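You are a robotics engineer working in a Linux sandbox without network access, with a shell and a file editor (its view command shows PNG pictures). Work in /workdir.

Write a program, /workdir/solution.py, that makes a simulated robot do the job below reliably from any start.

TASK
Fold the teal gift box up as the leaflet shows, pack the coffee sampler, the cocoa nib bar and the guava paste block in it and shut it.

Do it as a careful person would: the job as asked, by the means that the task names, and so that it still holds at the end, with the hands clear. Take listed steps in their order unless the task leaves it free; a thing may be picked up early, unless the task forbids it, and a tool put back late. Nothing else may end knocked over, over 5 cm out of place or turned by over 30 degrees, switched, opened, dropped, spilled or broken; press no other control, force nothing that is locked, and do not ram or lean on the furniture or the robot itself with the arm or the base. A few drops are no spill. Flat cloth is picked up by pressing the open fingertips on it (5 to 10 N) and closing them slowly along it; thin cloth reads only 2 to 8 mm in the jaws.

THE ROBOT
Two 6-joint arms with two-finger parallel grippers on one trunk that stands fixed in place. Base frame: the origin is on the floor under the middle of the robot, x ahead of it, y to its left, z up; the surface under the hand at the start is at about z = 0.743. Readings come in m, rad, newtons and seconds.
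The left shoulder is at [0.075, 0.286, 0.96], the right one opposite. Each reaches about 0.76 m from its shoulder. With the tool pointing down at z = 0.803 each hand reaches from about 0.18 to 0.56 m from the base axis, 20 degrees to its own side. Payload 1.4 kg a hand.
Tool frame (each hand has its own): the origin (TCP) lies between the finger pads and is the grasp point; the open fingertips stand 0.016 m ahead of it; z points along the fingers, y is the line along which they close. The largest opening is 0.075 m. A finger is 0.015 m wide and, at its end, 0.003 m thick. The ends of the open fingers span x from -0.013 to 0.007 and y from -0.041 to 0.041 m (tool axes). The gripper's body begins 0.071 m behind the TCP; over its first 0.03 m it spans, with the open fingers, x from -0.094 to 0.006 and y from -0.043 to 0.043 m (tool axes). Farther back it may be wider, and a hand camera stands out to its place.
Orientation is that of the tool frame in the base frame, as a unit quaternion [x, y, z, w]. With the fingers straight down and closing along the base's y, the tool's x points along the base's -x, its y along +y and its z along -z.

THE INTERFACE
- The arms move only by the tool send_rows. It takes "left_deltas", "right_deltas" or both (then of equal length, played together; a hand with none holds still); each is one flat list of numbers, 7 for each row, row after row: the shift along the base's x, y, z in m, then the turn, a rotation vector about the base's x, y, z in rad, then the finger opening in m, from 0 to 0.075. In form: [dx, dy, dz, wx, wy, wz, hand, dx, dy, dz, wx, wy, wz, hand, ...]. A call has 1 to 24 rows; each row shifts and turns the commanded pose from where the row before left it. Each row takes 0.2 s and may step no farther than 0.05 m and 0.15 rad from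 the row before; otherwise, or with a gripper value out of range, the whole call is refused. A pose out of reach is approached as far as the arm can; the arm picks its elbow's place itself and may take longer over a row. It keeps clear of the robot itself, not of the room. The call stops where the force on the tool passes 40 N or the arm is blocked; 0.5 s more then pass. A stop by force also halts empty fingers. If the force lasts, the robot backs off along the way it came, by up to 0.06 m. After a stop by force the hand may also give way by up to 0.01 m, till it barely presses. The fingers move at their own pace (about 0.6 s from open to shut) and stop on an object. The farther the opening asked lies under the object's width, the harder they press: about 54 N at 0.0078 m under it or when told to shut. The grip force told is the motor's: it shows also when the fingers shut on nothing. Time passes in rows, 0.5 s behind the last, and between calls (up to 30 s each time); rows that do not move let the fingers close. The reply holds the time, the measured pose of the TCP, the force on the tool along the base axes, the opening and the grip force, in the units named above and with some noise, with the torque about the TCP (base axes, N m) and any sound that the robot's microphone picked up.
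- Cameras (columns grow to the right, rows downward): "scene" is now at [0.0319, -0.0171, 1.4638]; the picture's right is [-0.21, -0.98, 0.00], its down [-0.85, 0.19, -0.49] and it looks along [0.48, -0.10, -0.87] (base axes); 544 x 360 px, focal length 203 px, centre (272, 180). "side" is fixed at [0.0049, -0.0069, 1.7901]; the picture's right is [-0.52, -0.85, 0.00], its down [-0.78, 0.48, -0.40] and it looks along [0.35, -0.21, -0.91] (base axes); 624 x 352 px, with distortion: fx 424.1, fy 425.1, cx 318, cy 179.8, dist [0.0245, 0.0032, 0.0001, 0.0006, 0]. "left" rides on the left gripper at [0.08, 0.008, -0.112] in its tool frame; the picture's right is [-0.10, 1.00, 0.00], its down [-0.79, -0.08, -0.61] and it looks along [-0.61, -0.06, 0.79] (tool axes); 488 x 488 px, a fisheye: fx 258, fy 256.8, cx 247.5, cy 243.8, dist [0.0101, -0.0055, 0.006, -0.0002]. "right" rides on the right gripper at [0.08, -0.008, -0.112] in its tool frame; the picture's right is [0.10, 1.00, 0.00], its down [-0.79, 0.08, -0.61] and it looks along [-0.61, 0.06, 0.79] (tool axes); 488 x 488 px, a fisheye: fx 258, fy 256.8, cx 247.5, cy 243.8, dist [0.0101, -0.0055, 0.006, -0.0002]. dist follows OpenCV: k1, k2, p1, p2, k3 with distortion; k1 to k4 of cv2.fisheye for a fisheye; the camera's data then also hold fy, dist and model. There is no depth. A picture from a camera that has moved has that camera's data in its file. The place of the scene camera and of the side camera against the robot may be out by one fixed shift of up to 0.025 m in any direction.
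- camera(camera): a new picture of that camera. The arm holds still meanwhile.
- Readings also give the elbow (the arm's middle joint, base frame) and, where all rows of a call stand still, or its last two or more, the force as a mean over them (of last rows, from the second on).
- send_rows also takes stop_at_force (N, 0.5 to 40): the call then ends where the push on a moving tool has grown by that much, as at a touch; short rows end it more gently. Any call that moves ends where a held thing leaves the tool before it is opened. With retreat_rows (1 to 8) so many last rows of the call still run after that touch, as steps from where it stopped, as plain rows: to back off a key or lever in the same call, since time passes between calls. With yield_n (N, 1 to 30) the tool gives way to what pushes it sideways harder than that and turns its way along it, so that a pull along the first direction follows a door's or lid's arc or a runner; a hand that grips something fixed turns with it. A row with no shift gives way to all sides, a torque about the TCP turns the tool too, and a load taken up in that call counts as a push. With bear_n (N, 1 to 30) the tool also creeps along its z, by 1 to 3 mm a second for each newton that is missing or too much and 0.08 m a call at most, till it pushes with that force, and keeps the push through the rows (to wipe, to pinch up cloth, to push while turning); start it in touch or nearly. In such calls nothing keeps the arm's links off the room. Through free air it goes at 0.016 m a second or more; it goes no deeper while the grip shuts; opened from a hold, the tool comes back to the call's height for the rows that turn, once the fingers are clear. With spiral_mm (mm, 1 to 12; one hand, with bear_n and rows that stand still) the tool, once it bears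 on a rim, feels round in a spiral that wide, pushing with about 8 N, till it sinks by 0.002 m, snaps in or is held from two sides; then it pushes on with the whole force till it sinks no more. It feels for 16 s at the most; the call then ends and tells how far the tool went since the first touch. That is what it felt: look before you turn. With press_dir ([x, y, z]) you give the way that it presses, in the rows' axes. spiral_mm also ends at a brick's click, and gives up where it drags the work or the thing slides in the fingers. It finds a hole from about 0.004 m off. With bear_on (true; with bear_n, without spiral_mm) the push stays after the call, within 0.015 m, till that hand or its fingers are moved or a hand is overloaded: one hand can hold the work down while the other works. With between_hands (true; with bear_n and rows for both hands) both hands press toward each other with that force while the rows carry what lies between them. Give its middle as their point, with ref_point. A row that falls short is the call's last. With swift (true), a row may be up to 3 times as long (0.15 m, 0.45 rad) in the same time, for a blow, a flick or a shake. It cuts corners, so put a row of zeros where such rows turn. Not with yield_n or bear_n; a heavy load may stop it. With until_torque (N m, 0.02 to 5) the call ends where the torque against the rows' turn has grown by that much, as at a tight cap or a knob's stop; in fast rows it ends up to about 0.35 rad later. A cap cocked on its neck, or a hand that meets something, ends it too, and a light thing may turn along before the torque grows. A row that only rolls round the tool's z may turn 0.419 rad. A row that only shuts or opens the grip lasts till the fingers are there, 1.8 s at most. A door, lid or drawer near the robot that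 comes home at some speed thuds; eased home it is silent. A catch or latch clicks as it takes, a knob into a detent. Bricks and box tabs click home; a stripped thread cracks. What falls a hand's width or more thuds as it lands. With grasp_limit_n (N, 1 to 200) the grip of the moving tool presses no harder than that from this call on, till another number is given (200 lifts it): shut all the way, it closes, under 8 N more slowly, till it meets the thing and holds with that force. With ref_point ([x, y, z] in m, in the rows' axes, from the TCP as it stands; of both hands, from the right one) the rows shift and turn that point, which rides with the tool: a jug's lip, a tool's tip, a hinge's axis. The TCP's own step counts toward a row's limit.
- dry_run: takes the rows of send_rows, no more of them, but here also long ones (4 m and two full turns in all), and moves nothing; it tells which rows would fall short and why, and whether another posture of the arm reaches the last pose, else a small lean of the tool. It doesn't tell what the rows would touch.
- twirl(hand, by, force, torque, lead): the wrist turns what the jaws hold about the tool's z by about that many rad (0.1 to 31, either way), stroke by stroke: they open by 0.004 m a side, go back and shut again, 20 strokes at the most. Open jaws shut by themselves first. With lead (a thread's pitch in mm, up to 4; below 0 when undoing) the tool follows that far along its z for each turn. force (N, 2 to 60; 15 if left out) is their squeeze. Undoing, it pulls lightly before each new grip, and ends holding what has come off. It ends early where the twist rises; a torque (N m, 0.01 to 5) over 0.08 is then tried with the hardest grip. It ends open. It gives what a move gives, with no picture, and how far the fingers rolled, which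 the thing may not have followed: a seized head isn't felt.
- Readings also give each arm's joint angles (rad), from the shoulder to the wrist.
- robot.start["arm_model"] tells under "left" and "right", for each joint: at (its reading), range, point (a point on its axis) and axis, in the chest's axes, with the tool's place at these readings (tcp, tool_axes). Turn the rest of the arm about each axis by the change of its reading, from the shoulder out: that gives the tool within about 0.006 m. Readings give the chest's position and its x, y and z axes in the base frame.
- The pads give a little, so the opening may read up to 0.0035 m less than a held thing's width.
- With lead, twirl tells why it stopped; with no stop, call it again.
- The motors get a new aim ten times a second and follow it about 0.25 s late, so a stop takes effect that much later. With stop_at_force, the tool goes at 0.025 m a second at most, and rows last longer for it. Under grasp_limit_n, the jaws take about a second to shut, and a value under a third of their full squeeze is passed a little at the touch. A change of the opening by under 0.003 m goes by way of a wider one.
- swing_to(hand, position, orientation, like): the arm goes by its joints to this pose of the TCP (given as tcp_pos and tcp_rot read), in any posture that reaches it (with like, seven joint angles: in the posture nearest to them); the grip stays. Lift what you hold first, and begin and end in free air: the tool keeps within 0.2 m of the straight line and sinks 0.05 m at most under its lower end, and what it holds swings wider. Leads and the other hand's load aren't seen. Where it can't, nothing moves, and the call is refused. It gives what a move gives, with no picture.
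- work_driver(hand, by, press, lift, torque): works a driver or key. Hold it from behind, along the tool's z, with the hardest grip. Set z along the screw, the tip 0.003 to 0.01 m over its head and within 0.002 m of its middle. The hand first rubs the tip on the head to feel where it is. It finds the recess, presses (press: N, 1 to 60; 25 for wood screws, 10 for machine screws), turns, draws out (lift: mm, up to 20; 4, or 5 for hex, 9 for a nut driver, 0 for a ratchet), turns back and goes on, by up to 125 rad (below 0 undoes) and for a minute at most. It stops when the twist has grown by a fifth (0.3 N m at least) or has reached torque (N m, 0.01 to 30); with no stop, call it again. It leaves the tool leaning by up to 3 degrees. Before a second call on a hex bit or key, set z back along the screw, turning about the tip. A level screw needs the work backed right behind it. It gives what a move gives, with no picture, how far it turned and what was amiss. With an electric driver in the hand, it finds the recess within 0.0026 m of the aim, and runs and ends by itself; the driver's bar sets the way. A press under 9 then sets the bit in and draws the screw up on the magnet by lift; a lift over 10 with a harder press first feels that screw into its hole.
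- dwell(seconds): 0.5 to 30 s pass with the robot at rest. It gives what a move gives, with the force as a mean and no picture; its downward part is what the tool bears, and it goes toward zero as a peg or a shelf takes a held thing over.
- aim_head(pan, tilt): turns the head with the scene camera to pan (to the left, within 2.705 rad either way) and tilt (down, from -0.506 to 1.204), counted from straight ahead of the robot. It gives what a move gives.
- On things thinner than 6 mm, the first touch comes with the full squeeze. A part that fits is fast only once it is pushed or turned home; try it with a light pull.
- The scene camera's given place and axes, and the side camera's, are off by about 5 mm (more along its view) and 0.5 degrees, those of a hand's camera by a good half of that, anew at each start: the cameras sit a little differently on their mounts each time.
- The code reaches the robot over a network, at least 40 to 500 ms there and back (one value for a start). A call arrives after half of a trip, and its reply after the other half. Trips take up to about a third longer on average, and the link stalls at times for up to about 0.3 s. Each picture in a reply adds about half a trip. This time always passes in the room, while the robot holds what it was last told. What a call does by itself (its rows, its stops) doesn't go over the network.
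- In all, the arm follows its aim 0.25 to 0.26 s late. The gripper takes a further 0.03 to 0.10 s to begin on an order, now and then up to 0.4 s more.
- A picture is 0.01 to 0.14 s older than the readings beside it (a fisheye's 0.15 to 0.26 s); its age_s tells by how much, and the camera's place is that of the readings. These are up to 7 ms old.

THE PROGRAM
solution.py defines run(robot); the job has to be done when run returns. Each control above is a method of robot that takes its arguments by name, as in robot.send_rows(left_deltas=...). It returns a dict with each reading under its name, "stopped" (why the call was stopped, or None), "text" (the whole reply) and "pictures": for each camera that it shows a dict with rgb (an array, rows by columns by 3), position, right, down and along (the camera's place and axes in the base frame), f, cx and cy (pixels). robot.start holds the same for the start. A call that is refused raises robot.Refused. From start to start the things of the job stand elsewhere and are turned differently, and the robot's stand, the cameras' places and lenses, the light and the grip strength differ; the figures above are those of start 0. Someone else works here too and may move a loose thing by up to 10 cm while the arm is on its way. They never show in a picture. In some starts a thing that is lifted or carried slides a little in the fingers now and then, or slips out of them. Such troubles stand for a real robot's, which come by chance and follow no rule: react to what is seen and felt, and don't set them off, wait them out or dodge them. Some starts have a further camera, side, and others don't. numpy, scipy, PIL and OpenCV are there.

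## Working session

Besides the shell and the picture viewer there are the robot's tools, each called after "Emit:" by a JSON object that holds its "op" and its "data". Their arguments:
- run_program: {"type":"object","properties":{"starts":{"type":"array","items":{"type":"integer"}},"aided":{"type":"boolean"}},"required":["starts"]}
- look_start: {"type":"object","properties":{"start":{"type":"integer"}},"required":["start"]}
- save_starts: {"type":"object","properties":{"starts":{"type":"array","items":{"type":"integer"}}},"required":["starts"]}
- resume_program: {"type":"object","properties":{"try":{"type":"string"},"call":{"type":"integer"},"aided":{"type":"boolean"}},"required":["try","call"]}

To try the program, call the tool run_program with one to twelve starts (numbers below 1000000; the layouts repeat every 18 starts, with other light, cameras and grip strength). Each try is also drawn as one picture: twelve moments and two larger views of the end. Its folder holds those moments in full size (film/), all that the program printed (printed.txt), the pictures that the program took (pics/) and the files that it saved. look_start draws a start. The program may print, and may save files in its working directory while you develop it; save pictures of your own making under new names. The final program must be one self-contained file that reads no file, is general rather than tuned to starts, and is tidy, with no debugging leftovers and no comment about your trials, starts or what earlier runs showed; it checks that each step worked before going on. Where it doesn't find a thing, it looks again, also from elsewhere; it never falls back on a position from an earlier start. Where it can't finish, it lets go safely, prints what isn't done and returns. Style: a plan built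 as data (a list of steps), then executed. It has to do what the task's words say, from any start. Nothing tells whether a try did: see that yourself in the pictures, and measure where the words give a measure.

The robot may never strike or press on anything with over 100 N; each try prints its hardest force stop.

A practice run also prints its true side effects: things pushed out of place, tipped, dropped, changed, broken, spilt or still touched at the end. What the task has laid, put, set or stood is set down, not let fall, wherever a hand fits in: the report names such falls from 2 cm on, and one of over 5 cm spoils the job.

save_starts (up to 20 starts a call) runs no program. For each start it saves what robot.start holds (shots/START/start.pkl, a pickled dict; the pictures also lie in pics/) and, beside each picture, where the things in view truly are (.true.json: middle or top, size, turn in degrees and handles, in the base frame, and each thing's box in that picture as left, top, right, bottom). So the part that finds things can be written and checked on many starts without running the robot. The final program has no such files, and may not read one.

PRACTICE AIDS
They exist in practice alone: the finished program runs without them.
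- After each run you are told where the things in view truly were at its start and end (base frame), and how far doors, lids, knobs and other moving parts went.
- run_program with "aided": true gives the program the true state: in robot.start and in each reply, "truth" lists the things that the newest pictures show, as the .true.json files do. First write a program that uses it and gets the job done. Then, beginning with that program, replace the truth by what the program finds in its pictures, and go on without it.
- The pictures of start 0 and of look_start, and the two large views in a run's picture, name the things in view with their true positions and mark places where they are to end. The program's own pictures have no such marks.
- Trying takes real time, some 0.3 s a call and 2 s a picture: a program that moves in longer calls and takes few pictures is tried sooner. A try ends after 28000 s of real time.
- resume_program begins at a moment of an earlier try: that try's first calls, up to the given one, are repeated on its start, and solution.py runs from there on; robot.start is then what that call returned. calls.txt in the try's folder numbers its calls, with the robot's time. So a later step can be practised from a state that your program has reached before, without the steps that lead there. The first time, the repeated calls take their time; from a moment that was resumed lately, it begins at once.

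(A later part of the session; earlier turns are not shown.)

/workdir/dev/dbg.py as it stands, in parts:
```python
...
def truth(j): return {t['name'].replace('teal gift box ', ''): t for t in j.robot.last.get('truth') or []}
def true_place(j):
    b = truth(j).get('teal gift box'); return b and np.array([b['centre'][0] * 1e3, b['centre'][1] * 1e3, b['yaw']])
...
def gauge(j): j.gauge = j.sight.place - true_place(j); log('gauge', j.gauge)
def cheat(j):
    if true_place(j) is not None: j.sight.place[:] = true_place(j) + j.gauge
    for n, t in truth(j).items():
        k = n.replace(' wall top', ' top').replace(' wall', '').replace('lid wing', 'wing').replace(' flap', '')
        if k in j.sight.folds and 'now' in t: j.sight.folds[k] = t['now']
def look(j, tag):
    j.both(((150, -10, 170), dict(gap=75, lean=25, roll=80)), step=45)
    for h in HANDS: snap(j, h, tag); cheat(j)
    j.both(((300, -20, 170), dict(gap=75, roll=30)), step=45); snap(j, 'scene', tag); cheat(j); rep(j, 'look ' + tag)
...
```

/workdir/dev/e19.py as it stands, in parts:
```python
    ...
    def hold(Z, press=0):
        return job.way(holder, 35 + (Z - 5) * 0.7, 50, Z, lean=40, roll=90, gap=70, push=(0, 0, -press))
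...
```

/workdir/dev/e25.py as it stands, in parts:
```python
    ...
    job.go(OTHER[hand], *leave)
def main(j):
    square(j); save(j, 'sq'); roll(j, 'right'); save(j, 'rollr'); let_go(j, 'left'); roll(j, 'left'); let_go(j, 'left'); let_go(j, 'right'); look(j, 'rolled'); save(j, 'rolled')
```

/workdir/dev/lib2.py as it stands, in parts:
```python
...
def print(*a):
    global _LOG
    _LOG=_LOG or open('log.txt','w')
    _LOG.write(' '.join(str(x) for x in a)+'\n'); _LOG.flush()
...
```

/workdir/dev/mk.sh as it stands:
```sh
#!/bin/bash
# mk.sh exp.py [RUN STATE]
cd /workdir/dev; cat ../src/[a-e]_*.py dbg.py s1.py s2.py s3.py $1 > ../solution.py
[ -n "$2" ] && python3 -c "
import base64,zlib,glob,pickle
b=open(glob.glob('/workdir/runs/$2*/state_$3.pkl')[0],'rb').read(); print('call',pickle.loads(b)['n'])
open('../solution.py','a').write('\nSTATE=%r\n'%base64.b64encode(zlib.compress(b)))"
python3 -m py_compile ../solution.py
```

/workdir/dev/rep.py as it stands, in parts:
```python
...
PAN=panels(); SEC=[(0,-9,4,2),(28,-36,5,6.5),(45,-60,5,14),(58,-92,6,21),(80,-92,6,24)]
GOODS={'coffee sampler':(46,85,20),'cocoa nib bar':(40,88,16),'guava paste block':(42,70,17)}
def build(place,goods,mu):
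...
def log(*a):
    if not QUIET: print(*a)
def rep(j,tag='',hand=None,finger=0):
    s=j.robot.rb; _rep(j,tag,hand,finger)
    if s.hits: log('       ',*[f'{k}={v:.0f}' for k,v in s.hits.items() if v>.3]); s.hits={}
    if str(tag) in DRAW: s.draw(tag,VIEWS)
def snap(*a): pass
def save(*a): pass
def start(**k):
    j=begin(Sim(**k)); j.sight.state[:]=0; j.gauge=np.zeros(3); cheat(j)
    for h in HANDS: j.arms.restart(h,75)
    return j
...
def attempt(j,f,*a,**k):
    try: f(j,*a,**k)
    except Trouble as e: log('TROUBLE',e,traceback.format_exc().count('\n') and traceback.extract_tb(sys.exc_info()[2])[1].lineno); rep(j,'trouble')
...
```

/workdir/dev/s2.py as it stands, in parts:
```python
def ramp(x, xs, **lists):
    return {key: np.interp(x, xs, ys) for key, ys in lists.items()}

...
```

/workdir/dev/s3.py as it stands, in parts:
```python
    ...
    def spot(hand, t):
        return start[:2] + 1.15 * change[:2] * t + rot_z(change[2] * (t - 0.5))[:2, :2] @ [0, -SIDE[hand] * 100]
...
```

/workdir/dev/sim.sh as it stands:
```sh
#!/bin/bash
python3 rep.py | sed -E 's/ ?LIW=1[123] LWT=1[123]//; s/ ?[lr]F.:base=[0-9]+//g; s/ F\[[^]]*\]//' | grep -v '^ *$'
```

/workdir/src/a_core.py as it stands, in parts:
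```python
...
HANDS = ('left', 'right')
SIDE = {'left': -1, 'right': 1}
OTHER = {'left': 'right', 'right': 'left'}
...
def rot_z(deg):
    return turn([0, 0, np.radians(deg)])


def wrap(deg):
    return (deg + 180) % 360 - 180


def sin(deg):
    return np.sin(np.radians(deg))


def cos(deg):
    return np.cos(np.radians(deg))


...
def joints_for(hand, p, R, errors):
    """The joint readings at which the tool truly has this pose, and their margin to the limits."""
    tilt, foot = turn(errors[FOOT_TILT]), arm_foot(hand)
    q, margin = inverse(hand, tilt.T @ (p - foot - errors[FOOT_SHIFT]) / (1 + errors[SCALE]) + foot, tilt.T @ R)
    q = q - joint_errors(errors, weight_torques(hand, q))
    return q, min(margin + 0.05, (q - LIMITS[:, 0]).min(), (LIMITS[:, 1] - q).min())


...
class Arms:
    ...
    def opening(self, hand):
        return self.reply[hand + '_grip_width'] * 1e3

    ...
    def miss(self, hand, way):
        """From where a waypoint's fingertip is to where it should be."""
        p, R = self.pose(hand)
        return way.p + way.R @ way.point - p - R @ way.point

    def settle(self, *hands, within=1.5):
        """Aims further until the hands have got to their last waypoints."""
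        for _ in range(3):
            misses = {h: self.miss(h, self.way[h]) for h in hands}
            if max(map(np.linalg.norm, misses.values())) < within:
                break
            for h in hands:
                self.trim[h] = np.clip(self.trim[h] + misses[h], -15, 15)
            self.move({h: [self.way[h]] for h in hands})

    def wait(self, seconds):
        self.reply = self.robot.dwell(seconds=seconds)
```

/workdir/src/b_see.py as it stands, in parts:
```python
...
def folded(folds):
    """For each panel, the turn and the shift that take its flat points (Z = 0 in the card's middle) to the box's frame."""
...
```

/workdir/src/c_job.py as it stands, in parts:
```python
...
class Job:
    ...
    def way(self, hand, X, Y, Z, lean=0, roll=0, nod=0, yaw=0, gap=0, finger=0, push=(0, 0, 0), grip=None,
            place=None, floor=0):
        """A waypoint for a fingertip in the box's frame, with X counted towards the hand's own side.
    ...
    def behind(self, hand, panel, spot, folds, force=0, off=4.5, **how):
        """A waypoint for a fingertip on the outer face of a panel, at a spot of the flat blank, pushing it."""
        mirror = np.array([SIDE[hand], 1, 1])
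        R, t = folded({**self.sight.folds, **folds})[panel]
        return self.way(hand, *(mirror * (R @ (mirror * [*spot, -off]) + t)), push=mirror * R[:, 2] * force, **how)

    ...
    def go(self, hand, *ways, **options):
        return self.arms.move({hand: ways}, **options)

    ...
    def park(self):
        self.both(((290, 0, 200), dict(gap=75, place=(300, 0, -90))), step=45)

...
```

```bash
cd /workdir/dev; python3 - <<'EOF'
s=open('e25.py').read()
open('s4.py','w').write(s[:s.index('def main')])
EOF
cat > s5.py <<'EOF'

def press_top(job, hand):
    def at(Z, f=0): return job.way(hand, 95, -5, Z, nod=25, push=(0, 0, -f))
    job.go(hand, at(120), at(80)); job.arms.settle(hand); job.go(hand, at(68), at(68, 10), at(68, 20), step=8); rep(job, 'p20', hand)
    job.go(hand, at(72), at(110), job.way(hand, 260, -30, 170, gap=75))

SIZES = {'coffee sampler': (46, 85, 20), 'cocoa nib bar': (40, 88, 16), 'guava paste block': (42, 70, 17)}
def pack(job, name, spot, X0, X1):
    width, _, height = SIZES[name]; hand = 'left' if spot[1] > 0 else 'right'; s = SIDE[hand]; Z = max(height - 12, 5)
    def at(place, nod, up=0, grip=70, X=0, Y=0): return job.way(hand, s * X, Y - max(up - 60, 0) * 0.4, Z + up, nod=nod, grip=grip, place=place)
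    def margin(place, nod): return min(joints_for(hand, *at(place, nod, up)[:2], job.arms.errors[hand])[1] for up in (0, 70))
    place, nod = max((((*spot[:2], spot[2] + flip), nod) for flip in (0, 180) for nod in (22, 28, 34, 40)), key=lambda c: min(margin(*c), 0.3) - c[1] / 500)
    log(name, place, nod, margin(place, nod))
    job.go(hand, at(place, nod, 120), at(place, nod, 40), step=40); job.arms.settle(hand); job.go(hand, at(place, nod), step=12); job.arms.settle(hand)
    job.go(hand, *[at(place, nod, grip=0)] * 6, grasp_limit_n=25); gap = job.arms.opening(hand); rep(job, 'grip', hand)
    job.go(hand, at(place, nod, 40, 0), at(place, nod, 120, 0), at(None, nod, 120, 0, X0, 4), at(None, nod, 75, 0, X0, 4)); job.arms.settle(hand); rep(job, 'over', hand)
    job.go(hand, at(None, nod, 30, 0, X0, 4), step=15); job.arms.settle(hand); rep(job, 'low', hand)
    job.go(hand, at(None, nod, 6, 0, X0, 4), at(None, nod, 4, 0, X1, 4), at(None, nod, 2, 0, X1, 4), step=8); rep(job, 'down', hand)
    job.go(hand, *[at(None, nod, 3, gap + 7, X1, 4)] * 3, at(None, nod, 30, gap + 7, X1, 4), step=10); job.go(hand, at(None, nod, 110, gap + 7, X1, 4), job.way(hand, 260, -30, 170, gap=75)); rep(job, 'out', hand)
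    T = truth(job); b = true_place(job)
    log([(n[:5], (rot_z(b[2]).T @ (np.array(T[n]['centre']) * 1e3 - [*b[:2], 743])).round(), round(wrap(2 * (T[n]['yaw'] - b[2])) / 2), T[n]['tilt']) for n in SIZES if n in T])

def take_lid(job, hand):
    lean = job.sight.folds['back'] - 90
    def at(out, grip): return job.way(hand, 76 + out * sin(70), 61.5 - 124 * sin(lean), 125 + out * cos(70), lean=70, roll=90, nod=lean, grip=grip)
    job.go(hand, at(110, 75), at(75, 75)); job.arms.settle(hand); job.go(hand, at(0, 75), step=15); job.arms.settle(hand); rep(job, 'in', hand)
    job.go(hand, *[at(0, 0)] * 5, grasp_limit_n=200); rep(job, 'grip', hand); job.go(hand, at(0, 0)._replace(push=np.array([0, 0, -4.0])))
    return [at(0, 60)] * 3 + [at(90, 60)]

def fold_tuck(job, hand, top=142):
    def at(a, force=None, off=5, r=44):
        how = ramp(a, [0, 30, 60, 90], lean=[52, 35, 30, 30], nod=[-18, -8, 2, 15], roll=[100, 100, 98, 90])
        return job.behind(hand, 'tuck', (40, 246 + r), {'tuck': a}, np.clip(a / 30, 0, 3) if force is None else force, off, **how)
    job.go(hand, job.way(hand, 170, 60, 270, lean=50, roll=90), job.way(hand, 110, 105, 255, lean=52, nod=-18, roll=100), at(-15, 0, 14))
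    for a in (30, 60, 90, 115, top): job.go(hand, at(a - 15), at(a), step=10); rep(job, f'tuck{a}', hand)
    job.arms.wait(10); job.go(hand, at(120), at(100), at(80, 0), at(60, 0), job.way(hand, 200, 30, 230, lean=50, roll=90), step=15); rep(job, 'rest', hand)

def fold_wing(job, hand, top=152):
    name = f'{hand} wing'
    def how(a): return ramp(a, [0, 25, 55, 80, 105, 125, 140], lean=[70, 68, 62, 60, 60, 60, 60], nod=[-15, -10, -8, 0, 15, 30, 45], roll=[92, 94, 100, 102, 104, 104, 104])
    def at(a, force=None, off=5, r=44): return job.behind(hand, name, (87.2 + r, 194), {name: a}, np.clip(a / 45, 0, 3) if force is None else force, off, **how(a))
    job.go(hand, job.way(hand, 210, 90, 170, **how(0)), at(-25, 0, 9, 80), at(-25, 0, 9))
    for a in (30, 60, 90, 120, 136, top): job.go(hand, at(a - 15), at(a), step=10); rep(job, f'wing{a}', hand)
    job.arms.wait(10); job.go(hand, at(130), at(110), at(90, 0), at(70, 0), job.way(hand, 190, -10, 170, **how(80)), step=12); rep(job, 'rest', hand)

def take_tuck(job, hand):
    def at(a, out, grip, off=0):
        w = job.behind(hand, 'tuck', (50, 246 + 26), {'tuck': a}, off=off, lean=42, roll=90, nod=62, grip=grip)
        return w._replace(p=w.p - w.R[:, 2] * out)
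    a = job.sight.folds['tuck']
    job.go(hand, at(a, 90, 75), at(a, 60, 75)); job.arms.settle(hand); job.go(hand, at(a, 0, 75), step=15); rep(job, 'in', hand)
    job.go(hand, at(a, 0, 40), at(66, 0, 20), *[at(66, 0, 0)] * 4, grasp_limit_n=200); rep(job, 'grip', hand); job.go(hand, at(66, 0, 0)._replace(push=np.array([0, 0, -4.0])))
    return [at(70, 0, 50)] * 3 + [at(70, 80, 50)]

def shut(job, hand='left'):
    other = OTHER[hand]
    def ridge(a, up=0, press=0):
        R, t = folded({**job.sight.folds, 'lid': a})['lid']; _, Y, Z = R @ [0, 246.1, 0] + t; nod = np.interp(a, [0, 55], [-22, 15]); deep = 6 - up
        return job.way(hand, 20, Y + deep * sin(nod), Z - deep * cos(nod), lean=25, roll=90, nod=nod, grip=24, push=(0, 0, -press))
    def guide(Y, Z, X=35): return job.way(other, X, Y, Z, lean=45, roll=90, nod=35)
    job.go(hand, job.way(hand, 150, 30, 250, lean=25, roll=90, grip=24), ridge(0, 50), ridge(0, 20)); job.arms.settle(hand)
    job.go(hand, ridge(0, 0, 2), step=8); rep(job, 'ridge', hand)
    for a in (15, 30, 45, 56): job.go(hand, ridge(a - 7, 0, 2), ridge(a, 0, 2), step=10); rep(job, f'lid{a}', hand)
    job.arms.settle(hand); snap(job, 'scene', 'half')
    job.go(other, guide(-120, 130, 120), guide(-105, 108)); job.go(other, guide(-75, 100), guide(-50, 94), step=8); job.arms.settle(other); rep(job, 'guide', other)
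    for a in (64, 72): job.go(hand, ridge(a, 0, 2), step=6); rep(job, f'lid{a}', hand)
    job.go(other, guide(-90, 105), guide(-120, 130, 150)); job.go(hand, ridge(80, 0, 2), step=6); rep(job, 'lid80', hand)
    job.go(hand, ridge(80, 30)); rep(job, 'off', hand)
    def top(Z, press=0): return job.way(hand, 0, -35, Z, lean=15, roll=90, nod=10, push=(0, 0, -press))
    job.go(hand, top(120), top(70), top(68, 8), top(68, 16), step=10); rep(job, 'pressed', hand); job.arms.wait(10); job.go(hand, top(72), top(130), step=10); rep(job, 'shut', hand)
EOF
cat > e27.py <<'EOF'
def main(j):
    cheat(j); j.sight.folds.update(front=88, back=85, lid=0, tuck=0)
    for h in HANDS: press_top(j, h)
    look(j, 'clicked'); save(j, 'clicked'); T0 = truth(j)
    for n, X0, X1 in (('coffee sampler', -48, -52), ('cocoa nib bar', 8, 0), ('guava paste block', 48, 48)):
        t = T0[n]; pack(j, n, (t['centre'][0] * 1e3 + j.gauge[0], t['centre'][1] * 1e3 + j.gauge[1], t['yaw']), X0, X1); cheat(j)
    look(j, 'packed'); save(j, 'packed')
    off = take_lid(j, 'left'); fold_tuck(j, 'right'); j.sight.folds['tuck'] = 84; fold_wing(j, 'right'); off2 = take_tuck(j, 'right'); j.go('left', *off); fold_wing(j, 'left'); j.go('right', *off2)
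    look(j, 'flaps'); save(j, 'flaps'); shut(j); look(j, 'shut')
EOF
sed -i 's/s3.py \$1/s3.py s4.py s5.py $1/' mk.sh
./sim.sh <<'EOF'
exec(''.join(open(f).read() for f in('s1.py','s2.py','s3.py','s4.py','s5.py','e27.py')))
F={'BW':86,'FW':88,**{h+k:90 for h in'LR' for k in('FE','BE','OW','WT','IW')}}
j=start(place=(416,-10,-91),folds=F,goods={'coffee sampler':(506,223,-144),'cocoa nib bar':(626,323,-95),'guava paste block':(291,-434,-54)})
_r=rep
import re,io,contextlib
b=io.StringIO()
with contextlib.redirect_stdout(b): attempt(j,main)
print(re.sub(r' [LR](FE|BE|OW|WT|IW)=(8[5-9]|9[0-4])| [BF]W=(8[4-9]|9[0-2])','',b.getvalue()))
EOF
```

```text
2 p20 l[95 -6 71] g-3 box[416 -10 -90]
        lF+:LWT=13 lF-:LWT=16
5 p20 r[95 -5 71] g-3 box[416  -9 -89]
        lF+:LWT=13 lF-:LWT=16 rF-:RWT=13 rF+:RWT=11
8 look clicked  box[418  -8 -88]
        rF-:RWT=13 rF+:RWT=11
coffee sampler (np.float64(506.0), np.float64(223.0), np.float64(-144.0)) 22 0.8613110317315207
12 grip l[229  94   8] g46 box[419  -7 -87]
        lF+:CS=10 lF-:CS=10
14 over l[48 -2 83] g46 box[421  -7 -87]
        lF+:CS=5 lF-:CS=5
15 low l[48  4 38] g46 box[421  -7 -87]
        lF+:CS=5 lF-:CS=5
16 down l[50  5 11] g46 box[420  -3 -88]
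        lF+:CS=5 lF-:CS=5 lF+2:LIW=2 lF+3:LIW=2
18 out l[260 -30 170] g75 box[420   1 -89]
        lF+3:LIW=0 lF+:CS=5 lF-:CS=5
[('coffe', array([-44.,   3.,  13.]), 0, 0), ('cocoa', array([-319.,  210.,    8.]), -6, 0), ('guava', array([ 433., -135.,    8.]), 35, 0)]
cocoa nib bar (np.float64(626.0), np.float64(323.0), np.float64(-95.0)) 22 0.46623345580314063
21 grip l[320 210   5] g40 box[421   1 -88]
        lF+:CNB=10 lF-:CNB=10
23 over l[-8 -2 80] g40 box[ 412  -57 -101]
        lF+:CNB=6 lF-:CNB=6 lF-:LLW=9
24 low l[-7  4 35] g40 box[ 412  -57 -101]
        lF+:CNB=5 lF-:CNB=5
25 down l[-8  7 28] g40 box[ 415  -57 -100]
        lF+:CNB=12 lF-:CNB=11 lF-2:lid=0 lF-3:lid=0
27 out l[259 -30 170] g75 box[417 -57 -99]
        lF+:CNB=12 lF-:CNB=11 lF+:CS=12
[('coffe', array([-57.,   3.,  13.]), 2, 0), ('cocoa', array([-55.,   1.,  31.]), 8, 0), ('guava', array([393., -61.,   8.]), 46, 0)]
guava paste block (np.float64(291.0), np.float64(-434.0), np.float64(-54.0)) 22 0.60336126229438
31 grip r[393 -62   5] g42 box[419 -56 -99]
        rF-:GPB=10 rF+:GPB=10
34 over r[48 -2 80] g42 box[420 -56 -98]
        rF-:GPB=9 rF+:GPB=10
35 low r[48  4 35] g42 box[420 -55 -98]
        rF-:GPB=5 rF+:GPB=5
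36 down r[46  6  9] g42 box[421 -55 -98]
        rF-:GPB=5 rF+:GPB=5 rF+2:RIW=2 rF+3:RIW=1
38 out r[260 -30 170] g75 box[421 -58 -96]
        rF+3:RIW=2 rF-:GPB=5 rF+:GPB=5
[('coffe', array([-58.,   3.,  13.]), 2, 0), ('cocoa', array([-56.,   1.,  31.]), 8, 0), ('guava', array([46.,  2., 12.]), -3, 0)]
40 look packed  box[422 -57 -95]
42 in l[ 76  71 125] g75 box[424 -56 -95]
43 grip l[ 76  71 125] g3 box[423 -55 -95]
        lF+:lid=114 lF-:lid=94 lF+:LLW=30 lF+2:LLW=3 lF+3:LLW=11 lF-:LLW=41 lF-2:LLW=2 lF-3:LLW=43
TROUBLE the right hand cannot reach 303
44 trouble  box[423 -55 -95]
        lF+:lid=4 lF-:lid=4 lF+:LLW=3 lF+2:LLW=2 lF+3:LLW=2 lF-:LLW=3 lF-2:LLW=2 lF-3:LLW=2
```

```bash
cd /workdir/dev; python3 - <<'EOF'
s=open('s5.py').read()
s=s.replace("at(place, nod, 120, 0), at(None, nod, 120, 0, X0, 4)","at(place, nod, 120, 0), at(None, nod, 120, 0, s * 260, 0), at(None, nod, 120, 0, X0, 4)")
s=s.replace("job.go(hand, job.way(hand, 170, 60, 270, lean=50, roll=90), job.way(hand, 110, 105, 255, lean=52, nod=-18, roll=100), at(-15, 0, 14))","job.go(hand, job.way(hand, 190, 40, 230, lean=55, roll=90), job.way(hand, 125, 92, 230, lean=55, nod=-8, roll=95), at(-15, 0, 14))")
s=s.replace("lean=[52, 35, 30, 30], nod=[-18, -8, 2, 15], roll=[100, 100, 98, 90]","lean=[52, 38, 30, 30], nod=[-12, -4, 4, 15], roll=[98, 98, 96, 90]")
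open('s5.py','w').write(s)
EOF
cat > t9.py <<'EOF'
exec(''.join(open(f).read() for f in('s1.py','s2.py','s3.py','s4.py','s5.py',EXP)))
F={'BW':86,'FW':88,**{h+k:90 for h in'LR' for k in('FE','BE','OW','WT','IW')}}
import re,io,contextlib
def quiet(j,f):
    b=io.StringIO()
    with contextlib.redirect_stdout(b): attempt(j,f)
    print(re.sub(r' [LR](FE|BE|OW|WT|IW)=(8[5-9]|9[0-4])| [BF]W=(8[4-9]|9[0-2])','',b.getvalue()))
EOF
./sim.sh <<'EOF'
EXP='e27.py'; exec(open('t9.py').read())
j=start(place=(416,-10,-91),folds=F,goods={'coffee sampler':(416,40,-90),'cocoa nib bar':(416,-10,-90),'guava paste block':(416,-60,-90)})
for n in GOODS: j.robot.rb.d.qpos[j.robot.rb.m.body(n).jntadr[0]*0+j.robot.rb.m.jnt_qposadr[j.robot.rb.m.body(n).jntadr[0]]+2]+=.003
def m(j):
    j.park();off = take_lid(j, 'left'); fold_tuck(j, 'right'); j.sight.folds['tuck'] = 84; fold_wing(j, 'right'); off2 = take_tuck(j, 'right'); j.go('left', *off); fold_wing(j, 'left'); j.go('right', *off2)
    look(j, 'flaps'); save(j, 'flaps'); shut(j); look(j, 'shut')
quiet(j,m)
EOF
```

```text
3 in l[ 76  71 125] g75 box[417  -9 -90]
4 grip l[ 76  71 124] g3 box[415  -8 -91]
        lF+:lid=59 lF-:lid=52 lF+:LLW=3 lF+2:LLW=3 lF+3:LLW=3 lF-:LLW=4 lF-2:LLW=3 lF-3:LLW=2
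TROUBLE the right hand cannot reach 5
5 trouble  box[415  -8 -91]
        lF+:lid=4 lF-:lid=5 lF+:LLW=3 lF+2:LLW=2 lF+3:LLW=2 lF-:LLW=3 lF-2:LLW=2 lF-3:LLW=2
```

```bash
cd /workdir/dev; ./sim.sh <<'EOF'
EXP='e27.py'; exec(open('t9.py').read())
for c in (340,380,416):
  j=start(place=(c,0,-90),folds=F); j.sight.folds.update(back=86)
  def mg(w,h='right'): q,m=joints_for(h,w.p,w.R,j.arms.errors[h]); return round(m,2),q.round(1)
  print(c,mg(j.way('right',190,40,230,lean=55,roll=90)),mg(j.way('right',125,92,230,lean=55,nod=-8,roll=95)))
  for a in (-15,0,30,60):
    print(a,[mg(j.behind('right','tuck',(40,290),{'tuck':a},0,10,lean=l,nod=n,roll=r))[0] for l,n,r in((52,-12,98),(60,-15,105),(60,-5,90),(70,-10,90),(40,0,100),(45,5,105))])
EOF
```

```text
340 (np.float64(0.27), array([-0. ,  0.2,  1.7,  1.3,  0.6, -1.7])) (np.float64(0.3), array([ 0.1,  0.5,  1.4,  1.2,  0.6, -1.4]))
-15 [np.float64(0.45), np.float64(0.49), np.float64(0.54), np.float64(0.36), np.float64(0.53), np.float64(0.75)]
0 [np.float64(0.46), np.float64(0.49), np.float64(0.54), np.float64(0.36), np.float64(0.54), np.float64(0.75)]
30 [np.float64(0.53), np.float64(0.5), np.float64(0.55), np.float64(0.37), np.float64(0.59), np.float64(0.79)]
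60 [np.float64(0.63), np.float64(0.5), np.float64(0.56), np.float64(0.38), np.float64(0.67), np.float64(0.85)]
380 (np.float64(0.23), array([-0. ,  0.4,  1.5,  1.3,  0.6, -1.6])) (np.float64(0.18), array([ 0.1,  0.6,  1.1,  1.4,  0.6, -1.5]))
-15 [np.float64(0.28), np.float64(0.42), np.float64(0.53), np.float64(0.35), np.float64(0.41), np.float64(0.65)]
0 [np.float64(0.31), np.float64(0.44), np.float64(0.53), np.float64(0.35), np.float64(0.43), np.float64(0.66)]
30 [np.float64(0.4), np.float64(0.49), np.float64(0.54), np.float64(0.35), np.float64(0.49), np.float64(0.71)]
60 [np.float64(0.52), np.float64(0.49), np.float64(0.54), np.float64(0.36), np.float64(0.59), np.float64(0.79)]
416 (np.float64(0.17), array([-0. ,  0.5,  1.3,  1.4,  0.6, -1.6])) (np.float64(0.02), array([ 0.1,  0.8,  0.8,  1.5,  0.6, -1.5]))
-15 [np.float64(-0.07), np.float64(0.21), np.float64(0.49), np.float64(0.34), np.float64(0.24), np.float64(0.54)]
0 [np.float64(0.08), np.float64(0.26), np.float64(0.52), np.float64(0.34), np.float64(0.27), np.float64(0.55)]
30 [np.float64(0.24), np.float64(0.39), np.float64(0.53), np.float64(0.35), np.float64(0.38), np.float64(0.62)]
60 [np.float64(0.39), np.float64(0.48), np.float64(0.53), np.float64(0.35), np.float64(0.49), np.float64(0.72)]
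```

```bash
cd /workdir/dev; python3 - <<'EOF'
s=open('s5.py').read()
s=s.replace("job.way(hand, 125, 92, 230, lean=55, nod=-8, roll=95)","job.way(hand, 125, 92, 230, lean=60, nod=-3, roll=92)")
s=s.replace("lean=[52, 38, 30, 30], nod=[-12, -4, 4, 15], roll=[98, 98, 96, 90]","lean=[60, 48, 36, 30], nod=[-6, 2, 8, 15], roll=[94, 96, 96, 90]")
open('s5.py','w').write(s)
EOF
cat >> t9.py <<'EOF'
def packed(c=416):
    j=start(place=(c,-10,-91),folds=F,goods={'coffee sampler':(c,40,-90),'cocoa nib bar':(c,-10,-90),'guava paste block':(c,-60,-90)})
    for n in GOODS: j.robot.rb.d.qpos[j.robot.rb.m.jnt_qposadr[j.robot.rb.m.body(n).jntadr[0]]+2]+=.003
    j.park(); return j
EOF
./sim.sh <<'EOF'
EXP='e27.py'; exec(open('t9.py').read())
def m(j):
    off = take_lid(j, 'left'); fold_tuck(j, 'right'); j.sight.folds['tuck'] = 84; fold_wing(j, 'right'); off2 = take_tuck(j, 'right'); j.go('left', *off); fold_wing(j, 'left'); j.go('right', *off2)
    look(j, 'flaps'); save(j, 'flaps'); shut(j); look(j, 'shut')
quiet(packed(),m)
EOF
```

```text
3 in l[ 76  71 125] g75 box[417  -9 -90]
4 grip l[ 76  71 124] g3 box[415  -8 -91]
        lF+:lid=59 lF-:lid=52 lF+:LLW=3 lF+2:LLW=3 lF+3:LLW=3 lF-:LLW=4 lF-2:LLW=3 lF-3:LLW=2
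7 tuck30 r[ 44  67 225] g-3 box[415  -8 -91] TF=17
        lF+:lid=6 lF-:lid=17 lF+:LLW=6 lF+2:LLW=3 lF+3:LLW=3 lF-:LLW=5 lF-2:LLW=3 lF-3:LLW=2 rF-:TF=2 rF+:TF=1
8 tuck60 r[ 43  56 222] g-3 box[414  -8 -91] TF=31
        lF+:lid=10 lF-:lid=27 rF-:TF=1 rF+:TF=4 lF+:LLW=11 lF+2:LLW=9 lF+3:LLW=5 lF-:LLW=5 lF-2:LLW=5 lF-3:LLW=4
9 tuck90 r[ 41  54 214] g-3 box[414  -8 -91] lid=2 TF=42
        lF+:lid=9 lF-:lid=27 rF+:TF=6 lF+:LLW=10 lF+2:LLW=8 lF+3:LLW=6 lF-:LLW=6 lF-2:LLW=5 lF-3:LLW=4
10 tuck115 r[ 37  63 203] g-3 box[415  -8 -91] lid=2 TF=42
        lF+:lid=10 lF-:lid=17 rF+:TF=6 lF+:LLW=8 lF+2:LLW=5 lF+3:LLW=4 lF-:LLW=5 lF-2:LLW=4 lF-3:LLW=2 rF-:TF=2 rF-2:TF=2
11 tuck142 r[ 38  76 187] g-3 box[415  -8 -91] lid=3 TF=49
        lF+:lid=8 lF-:lid=15 rF-2:TF=5 rF+:TF=9 lF+:LLW=6 lF+2:LLW=2 lF+3:LLW=2 lF-:LLW=7 lF-2:LLW=4 lF-3:LLW=1 rF-3:TF=4
13 rest r[200  30 230] g-3 box[407 -11 -91] TF=28
        lF+:lid=28 lF-:lid=55 rF-2:TF=3 rF-3:TF=6 rF+:TF=5 lF+:LLW=21 lF+2:LLW=6 lF+3:LLW=4 lF-:LLW=6 lF-2:LLW=4 lF-3:LLW=5
TROUBLE the right hand cannot reach 3
13 trouble  box[407 -11 -91] TF=28
```

```bash
cd /workdir/dev; python3 - <<'EOF'
s=open('../src/a_core.py').read()
s=s.replace('''    def settle(self, *hands, within=1.5):
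        """Aims further until the hands have got to their last waypoints."""
        for _ in range(3):
            misses = {h: self.miss(h, self.way[h]) for h in hands}
            if max(map(np.linalg.norm, misses.values())) < within:
                break
            for h in hands:
                self.trim[h] = np.clip(self.trim[h] + misses[h], -15, 15)
''','''    def correct(self, *hands, most=15):
        """Adds what the hands now miss their waypoints by to their later aims."""
        for h in hands:
            self.trim[h] = np.clip(self.trim[h] + self.miss(h, self.way[h]), -most, most)

    def settle(self, *hands, within=1.5, most=15):
        """Aims further until the hands have got to their last waypoints."""
        for _ in range(3):
            if max(np.linalg.norm(self.miss(h, self.way[h])) for h in hands) < within:
                break
            self.correct(*hands, most=most)
''')
open('../src/a_core.py','w').write(s)
s=open('s5.py').read()
a=s.index('def fold_tuck'); b=s.index('def take_tuck')
s=s[:a]+'''def bend(job, hand, at, top, strength):
    """One fingertip bends a flap over and back while the other hand, gripping the card, braces against it."""
    other = OTHER[hand]; hold = job.arms.way[other]
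    def move(*steps):
        ways = [at(a, force) for a, force in steps]
        braces = [hold._replace(push=hold.push - w.push, point=hold.R.T @ (w.p + w.R @ w.point - hold.p)) for w in ways]
        job.arms.move({hand: ways, other: braces}, step=10)
    for a in np.linspace(0, top, 9)[1:]:
        move((a - top / 16, strength * (a - top / 16 + 18)), (a, strength * (a + 18))); rep(job, f'a{a:.0f} {job.arms.miss(hand, job.arms.way[hand]).round()} {job.arms.miss(other, job.arms.way[other]).round()}', hand)
        job.arms.correct(hand, other, most=20)
    job.arms.settle(hand, other, within=2, most=20); rep(job, 'top', hand); job.arms.wait(10)
    for h in HANDS: job.arms.trim[h] *= 0.3
    move((top - 20, strength * top * 0.5), (top * 0.7, strength * top * 0.15), (top * 0.55, 0), (top * 0.42, 0)); job.go(other, hold)

def fold_tuck(job, hand, top=148):
    def at(a, force=0, off=5, r=42):
        how = ramp(a, [0, 30, 60, 90], lean=[60, 48, 36, 30], nod=[-6, 2, 8, 15], roll=[94, 96, 96, 90])
        return job.behind(hand, 'tuck', (20, 246 + r), {'tuck': a}, force, off, **how)
    job.go(hand, job.way(hand, 190, 40, 230, lean=55, roll=90), job.way(hand, 125, 95, 230, lean=60, nod=-3, roll=92), at(-15, 0, 14))
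    bend(job, hand, at, top, 0.05); job.go(hand, job.way(hand, 200, 30, 240, lean=50, roll=90), step=20); rep(job, 'rest', hand)

def fold_wing(job, hand, top=156):
    name = f'{hand} wing'
    def how(a): return ramp(a, [0, 25, 55, 80, 105, 125, 140], lean=[70, 68, 62, 60, 60, 60, 60], nod=[-15, -10, -8, 0, 15, 30, 45], roll=[92, 94, 100, 102, 104, 104, 104])
    def at(a, force=0, off=5, r=42): return job.behind(hand, name, (87.2 + r, 194), {name: a}, force, off, **how(a))
    job.go(hand, job.way(hand, 210, 90, 170, **how(0)), at(-25, 0, 9, 80), at(-25, 0, 9))
    bend(job, hand, at, top, 0.034); job.go(hand, job.way(hand, 190, -10, 170, **how(80)), step=20); rep(job, 'rest', hand)

'''+s[b:]
a=s.index('def shut')
s=s[:a]+'''def shut(job, hand='right'):
    def pinch(lid, tuck, gap=None, up=0, reach=None, press=0):
        """Both fingertips astride the lid's front edge, as far down either face."""
        R, t = folded({**job.sight.folds, 'lid': lid})['lid']; _, Y, Z = R @ [0, 246.1, 0] + t
        half = 90 - tuck / 2; nod = lid + job.sight.folds['back'] - 90 - half
        span = 2 * reach * sin(half) + 3 * cos(half); deep = reach * cos(half) - 1.5 * sin(half) - up; tilt = max(nod, -22)
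        return job.way(hand, 10, Y + deep * sin(tilt), Z - deep * cos(tilt), lean=15, roll=90, nod=tilt, grip=gap or span, push=(0, 0, -press))
    a = job.sight.folds['tuck']
    job.go(hand, job.way(hand, 150, 30, 250, lean=25, roll=90, grip=24), pinch(0, a, up=50, reach=14), pinch(0, a, up=20, reach=14)); job.arms.settle(hand)
    job.go(hand, pinch(0, a, reach=14, press=2), step=8); rep(job, 'ridge', hand)
    for lid, reach in ((15, 14), (30, 20), (42, 30), (52, 38)): job.go(hand, pinch(lid, 88, reach=reach, press=1.5), step=10); rep(job, f'lid{lid}', hand)
    job.arms.settle(hand); snap(job, 'scene', 'half')
    for lid, tuck in ((52, 100), (52, 110), (54, 120), (62, 120), (70, 118)): job.go(hand, *[pinch(lid, tuck, reach=38, press=1.5)] * 3, step=6); rep(job, f'lid{lid} tuck{tuck}', hand)
    job.go(hand, *[pinch(72, 118, 60, reach=38)] * 3, pinch(72, 118, 60, 50, reach=38)); rep(job, 'off', hand)
    def top(Z, press=0): return job.way(hand, 0, -35, Z, lean=15, roll=90, nod=10, push=(0, 0, -press))
    job.go(hand, top(160), top(160), top(160), top(70), top(68, 8), top(68, 16), step=10); rep(job, 'pressed', hand); job.arms.wait(10); job.go(hand, top(72), top(130), step=10); rep(job, 'shut', hand)
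'''
open('s5.py','w').write(s)
EOF
./sim.sh <<'EOF'
EXP='e27.py'; exec(open('t9.py').read())
def m(j):
    off = take_lid(j, 'left'); fold_tuck(j, 'right'); j.sight.folds['tuck'] = 84; fold_wing(j, 'right'); off2 = take_tuck(j, 'right'); j.go('left', *off); fold_wing(j, 'left'); j.go('right', *off2)
    look(j, 'flaps'); save(j, 'flaps'); shut(j); look(j, 'shut')
import re
_l=log
def log(*a): _l(*[x for x in a if not re.match(r'[lr]F[+-]\d?:(lid|LLW|TF|RLW)=\d+$',str(x))])
quiet(packed(400),m)
EOF
```

```text
3 in l[ 76  71 125] g75 box[401  -9 -90]
4 grip l[ 76  71 125] g3 box[400  -8 -91]
7 a18 [1. 1. 0.] [-1.  0.  0.] r[ 21  69 227] g-3 box[400  -8 -91] lid=2 TF=18
8 a37 [-4.  0. -2.] [1. 0. 1.] r[ 20  61 225] g-3 box[400  -8 -91] TF=27
9 a56 [-3. -1. -2.] [2. 0. 1.] r[ 19  49 218] g-3 box[400  -7 -91] TF=46
10 a74 [-4. -1. -3.] [0. 0. 1.] r[ 19  42 208] g-3 box[400  -7 -91] lid=2 TF=66
11 a92 [-4. -1. -5.] [ 1. -0.  1.] r[ 19  38 197] g-3 box[400  -7 -91] TF=85
12 a111 [-5. -1. -5.] [-0. -0.  1.] r[ 19  39 184] g-3 box[400  -7 -91] lid=2 TF=105
13 a130 [-5. -1. -8.] [-1. -0.  1.] r[ 19  43 173] g-3 box[399  -8 -90] lid=2 TF=122
14 a148 [-4. -2. -8.] [-1. -0.  1.] r[ 18  51 163] g-3 box[398  -8 -90] lid=2 TF=143
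17 top r[ 19  50 162] g-3 box[398  -9 -89] TF=145
21 rest r[200  29 239] g-3 box[399  -8 -90] lid=2 TF=86
TROUBLE the right hand cannot reach 3
21 trouble  box[399  -8 -90] lid=2 TF=86
```

```bash
cd /workdir; ls; ls src dev; wc -l src/*.py dev/s?.py dev/e27.py dev/dbg.py; cat dev/mk.sh
```

```text
__pycache__
dev
geo.py
pics
runs
shots
solution.py
src
start0
summ.py
dev:
calib.py
cam.py
dbg.py
e1.py
e10.py
e11.py
e12.py
e13.py
e14.py
e15.py
e16.py
e17.py
e18.py
e19.py
e2.py
e20.py
e21.py
e22.py
e23.py
e24.py
e25.py
e26.py
e27.py
e3.py
e4.py
e5.py
e6.py
e7.py
e8.py
e9.py
env.py
fing.py
fitk.py
flat.py
fr.py
kin.py
lg.sh
lib0.py
lib1.py
lib2.py
mk.sh
rect.py
rep.py
s1.py
s2.py
s3.py
s4.py
s5.py
sets.pkl
sim.sh
stub.py
t1.py
t2.py
t3.py
t9.py
top.py
v.py

src:
a_core.py
b_see.py
c_job.py
d_steps.py
  248 src/a_core.py
  206 src/b_see.py
   60 src/c_job.py
   21 src/d_steps.py
   50 dev/s1.py
   56 dev/s2.py
   77 dev/s3.py
   42 dev/s4.py
   82 dev/s5.py
    9 dev/e27.py
   65 dev/dbg.py
  916 total
#!/bin/bash
# mk.sh exp.py [RUN STATE]
cd /workdir/dev; cat ../src/[a-e]_*.py dbg.py s1.py s2.py s3.py s4.py s5.py $1 > ../solution.py
[ -n "$2" ] && python3 -c "
import base64,zlib,glob,pickle
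b=open(glob.glob('/workdir/runs/$2*/state_$3.pkl')[0],'rb').read(); print('call',pickle.loads(b)['n'])
open('../solution.py','a').write('\nSTATE=%r\n'%base64.b64encode(zlib.compress(b)))"
python3 -m py_compile ../solution.py
```

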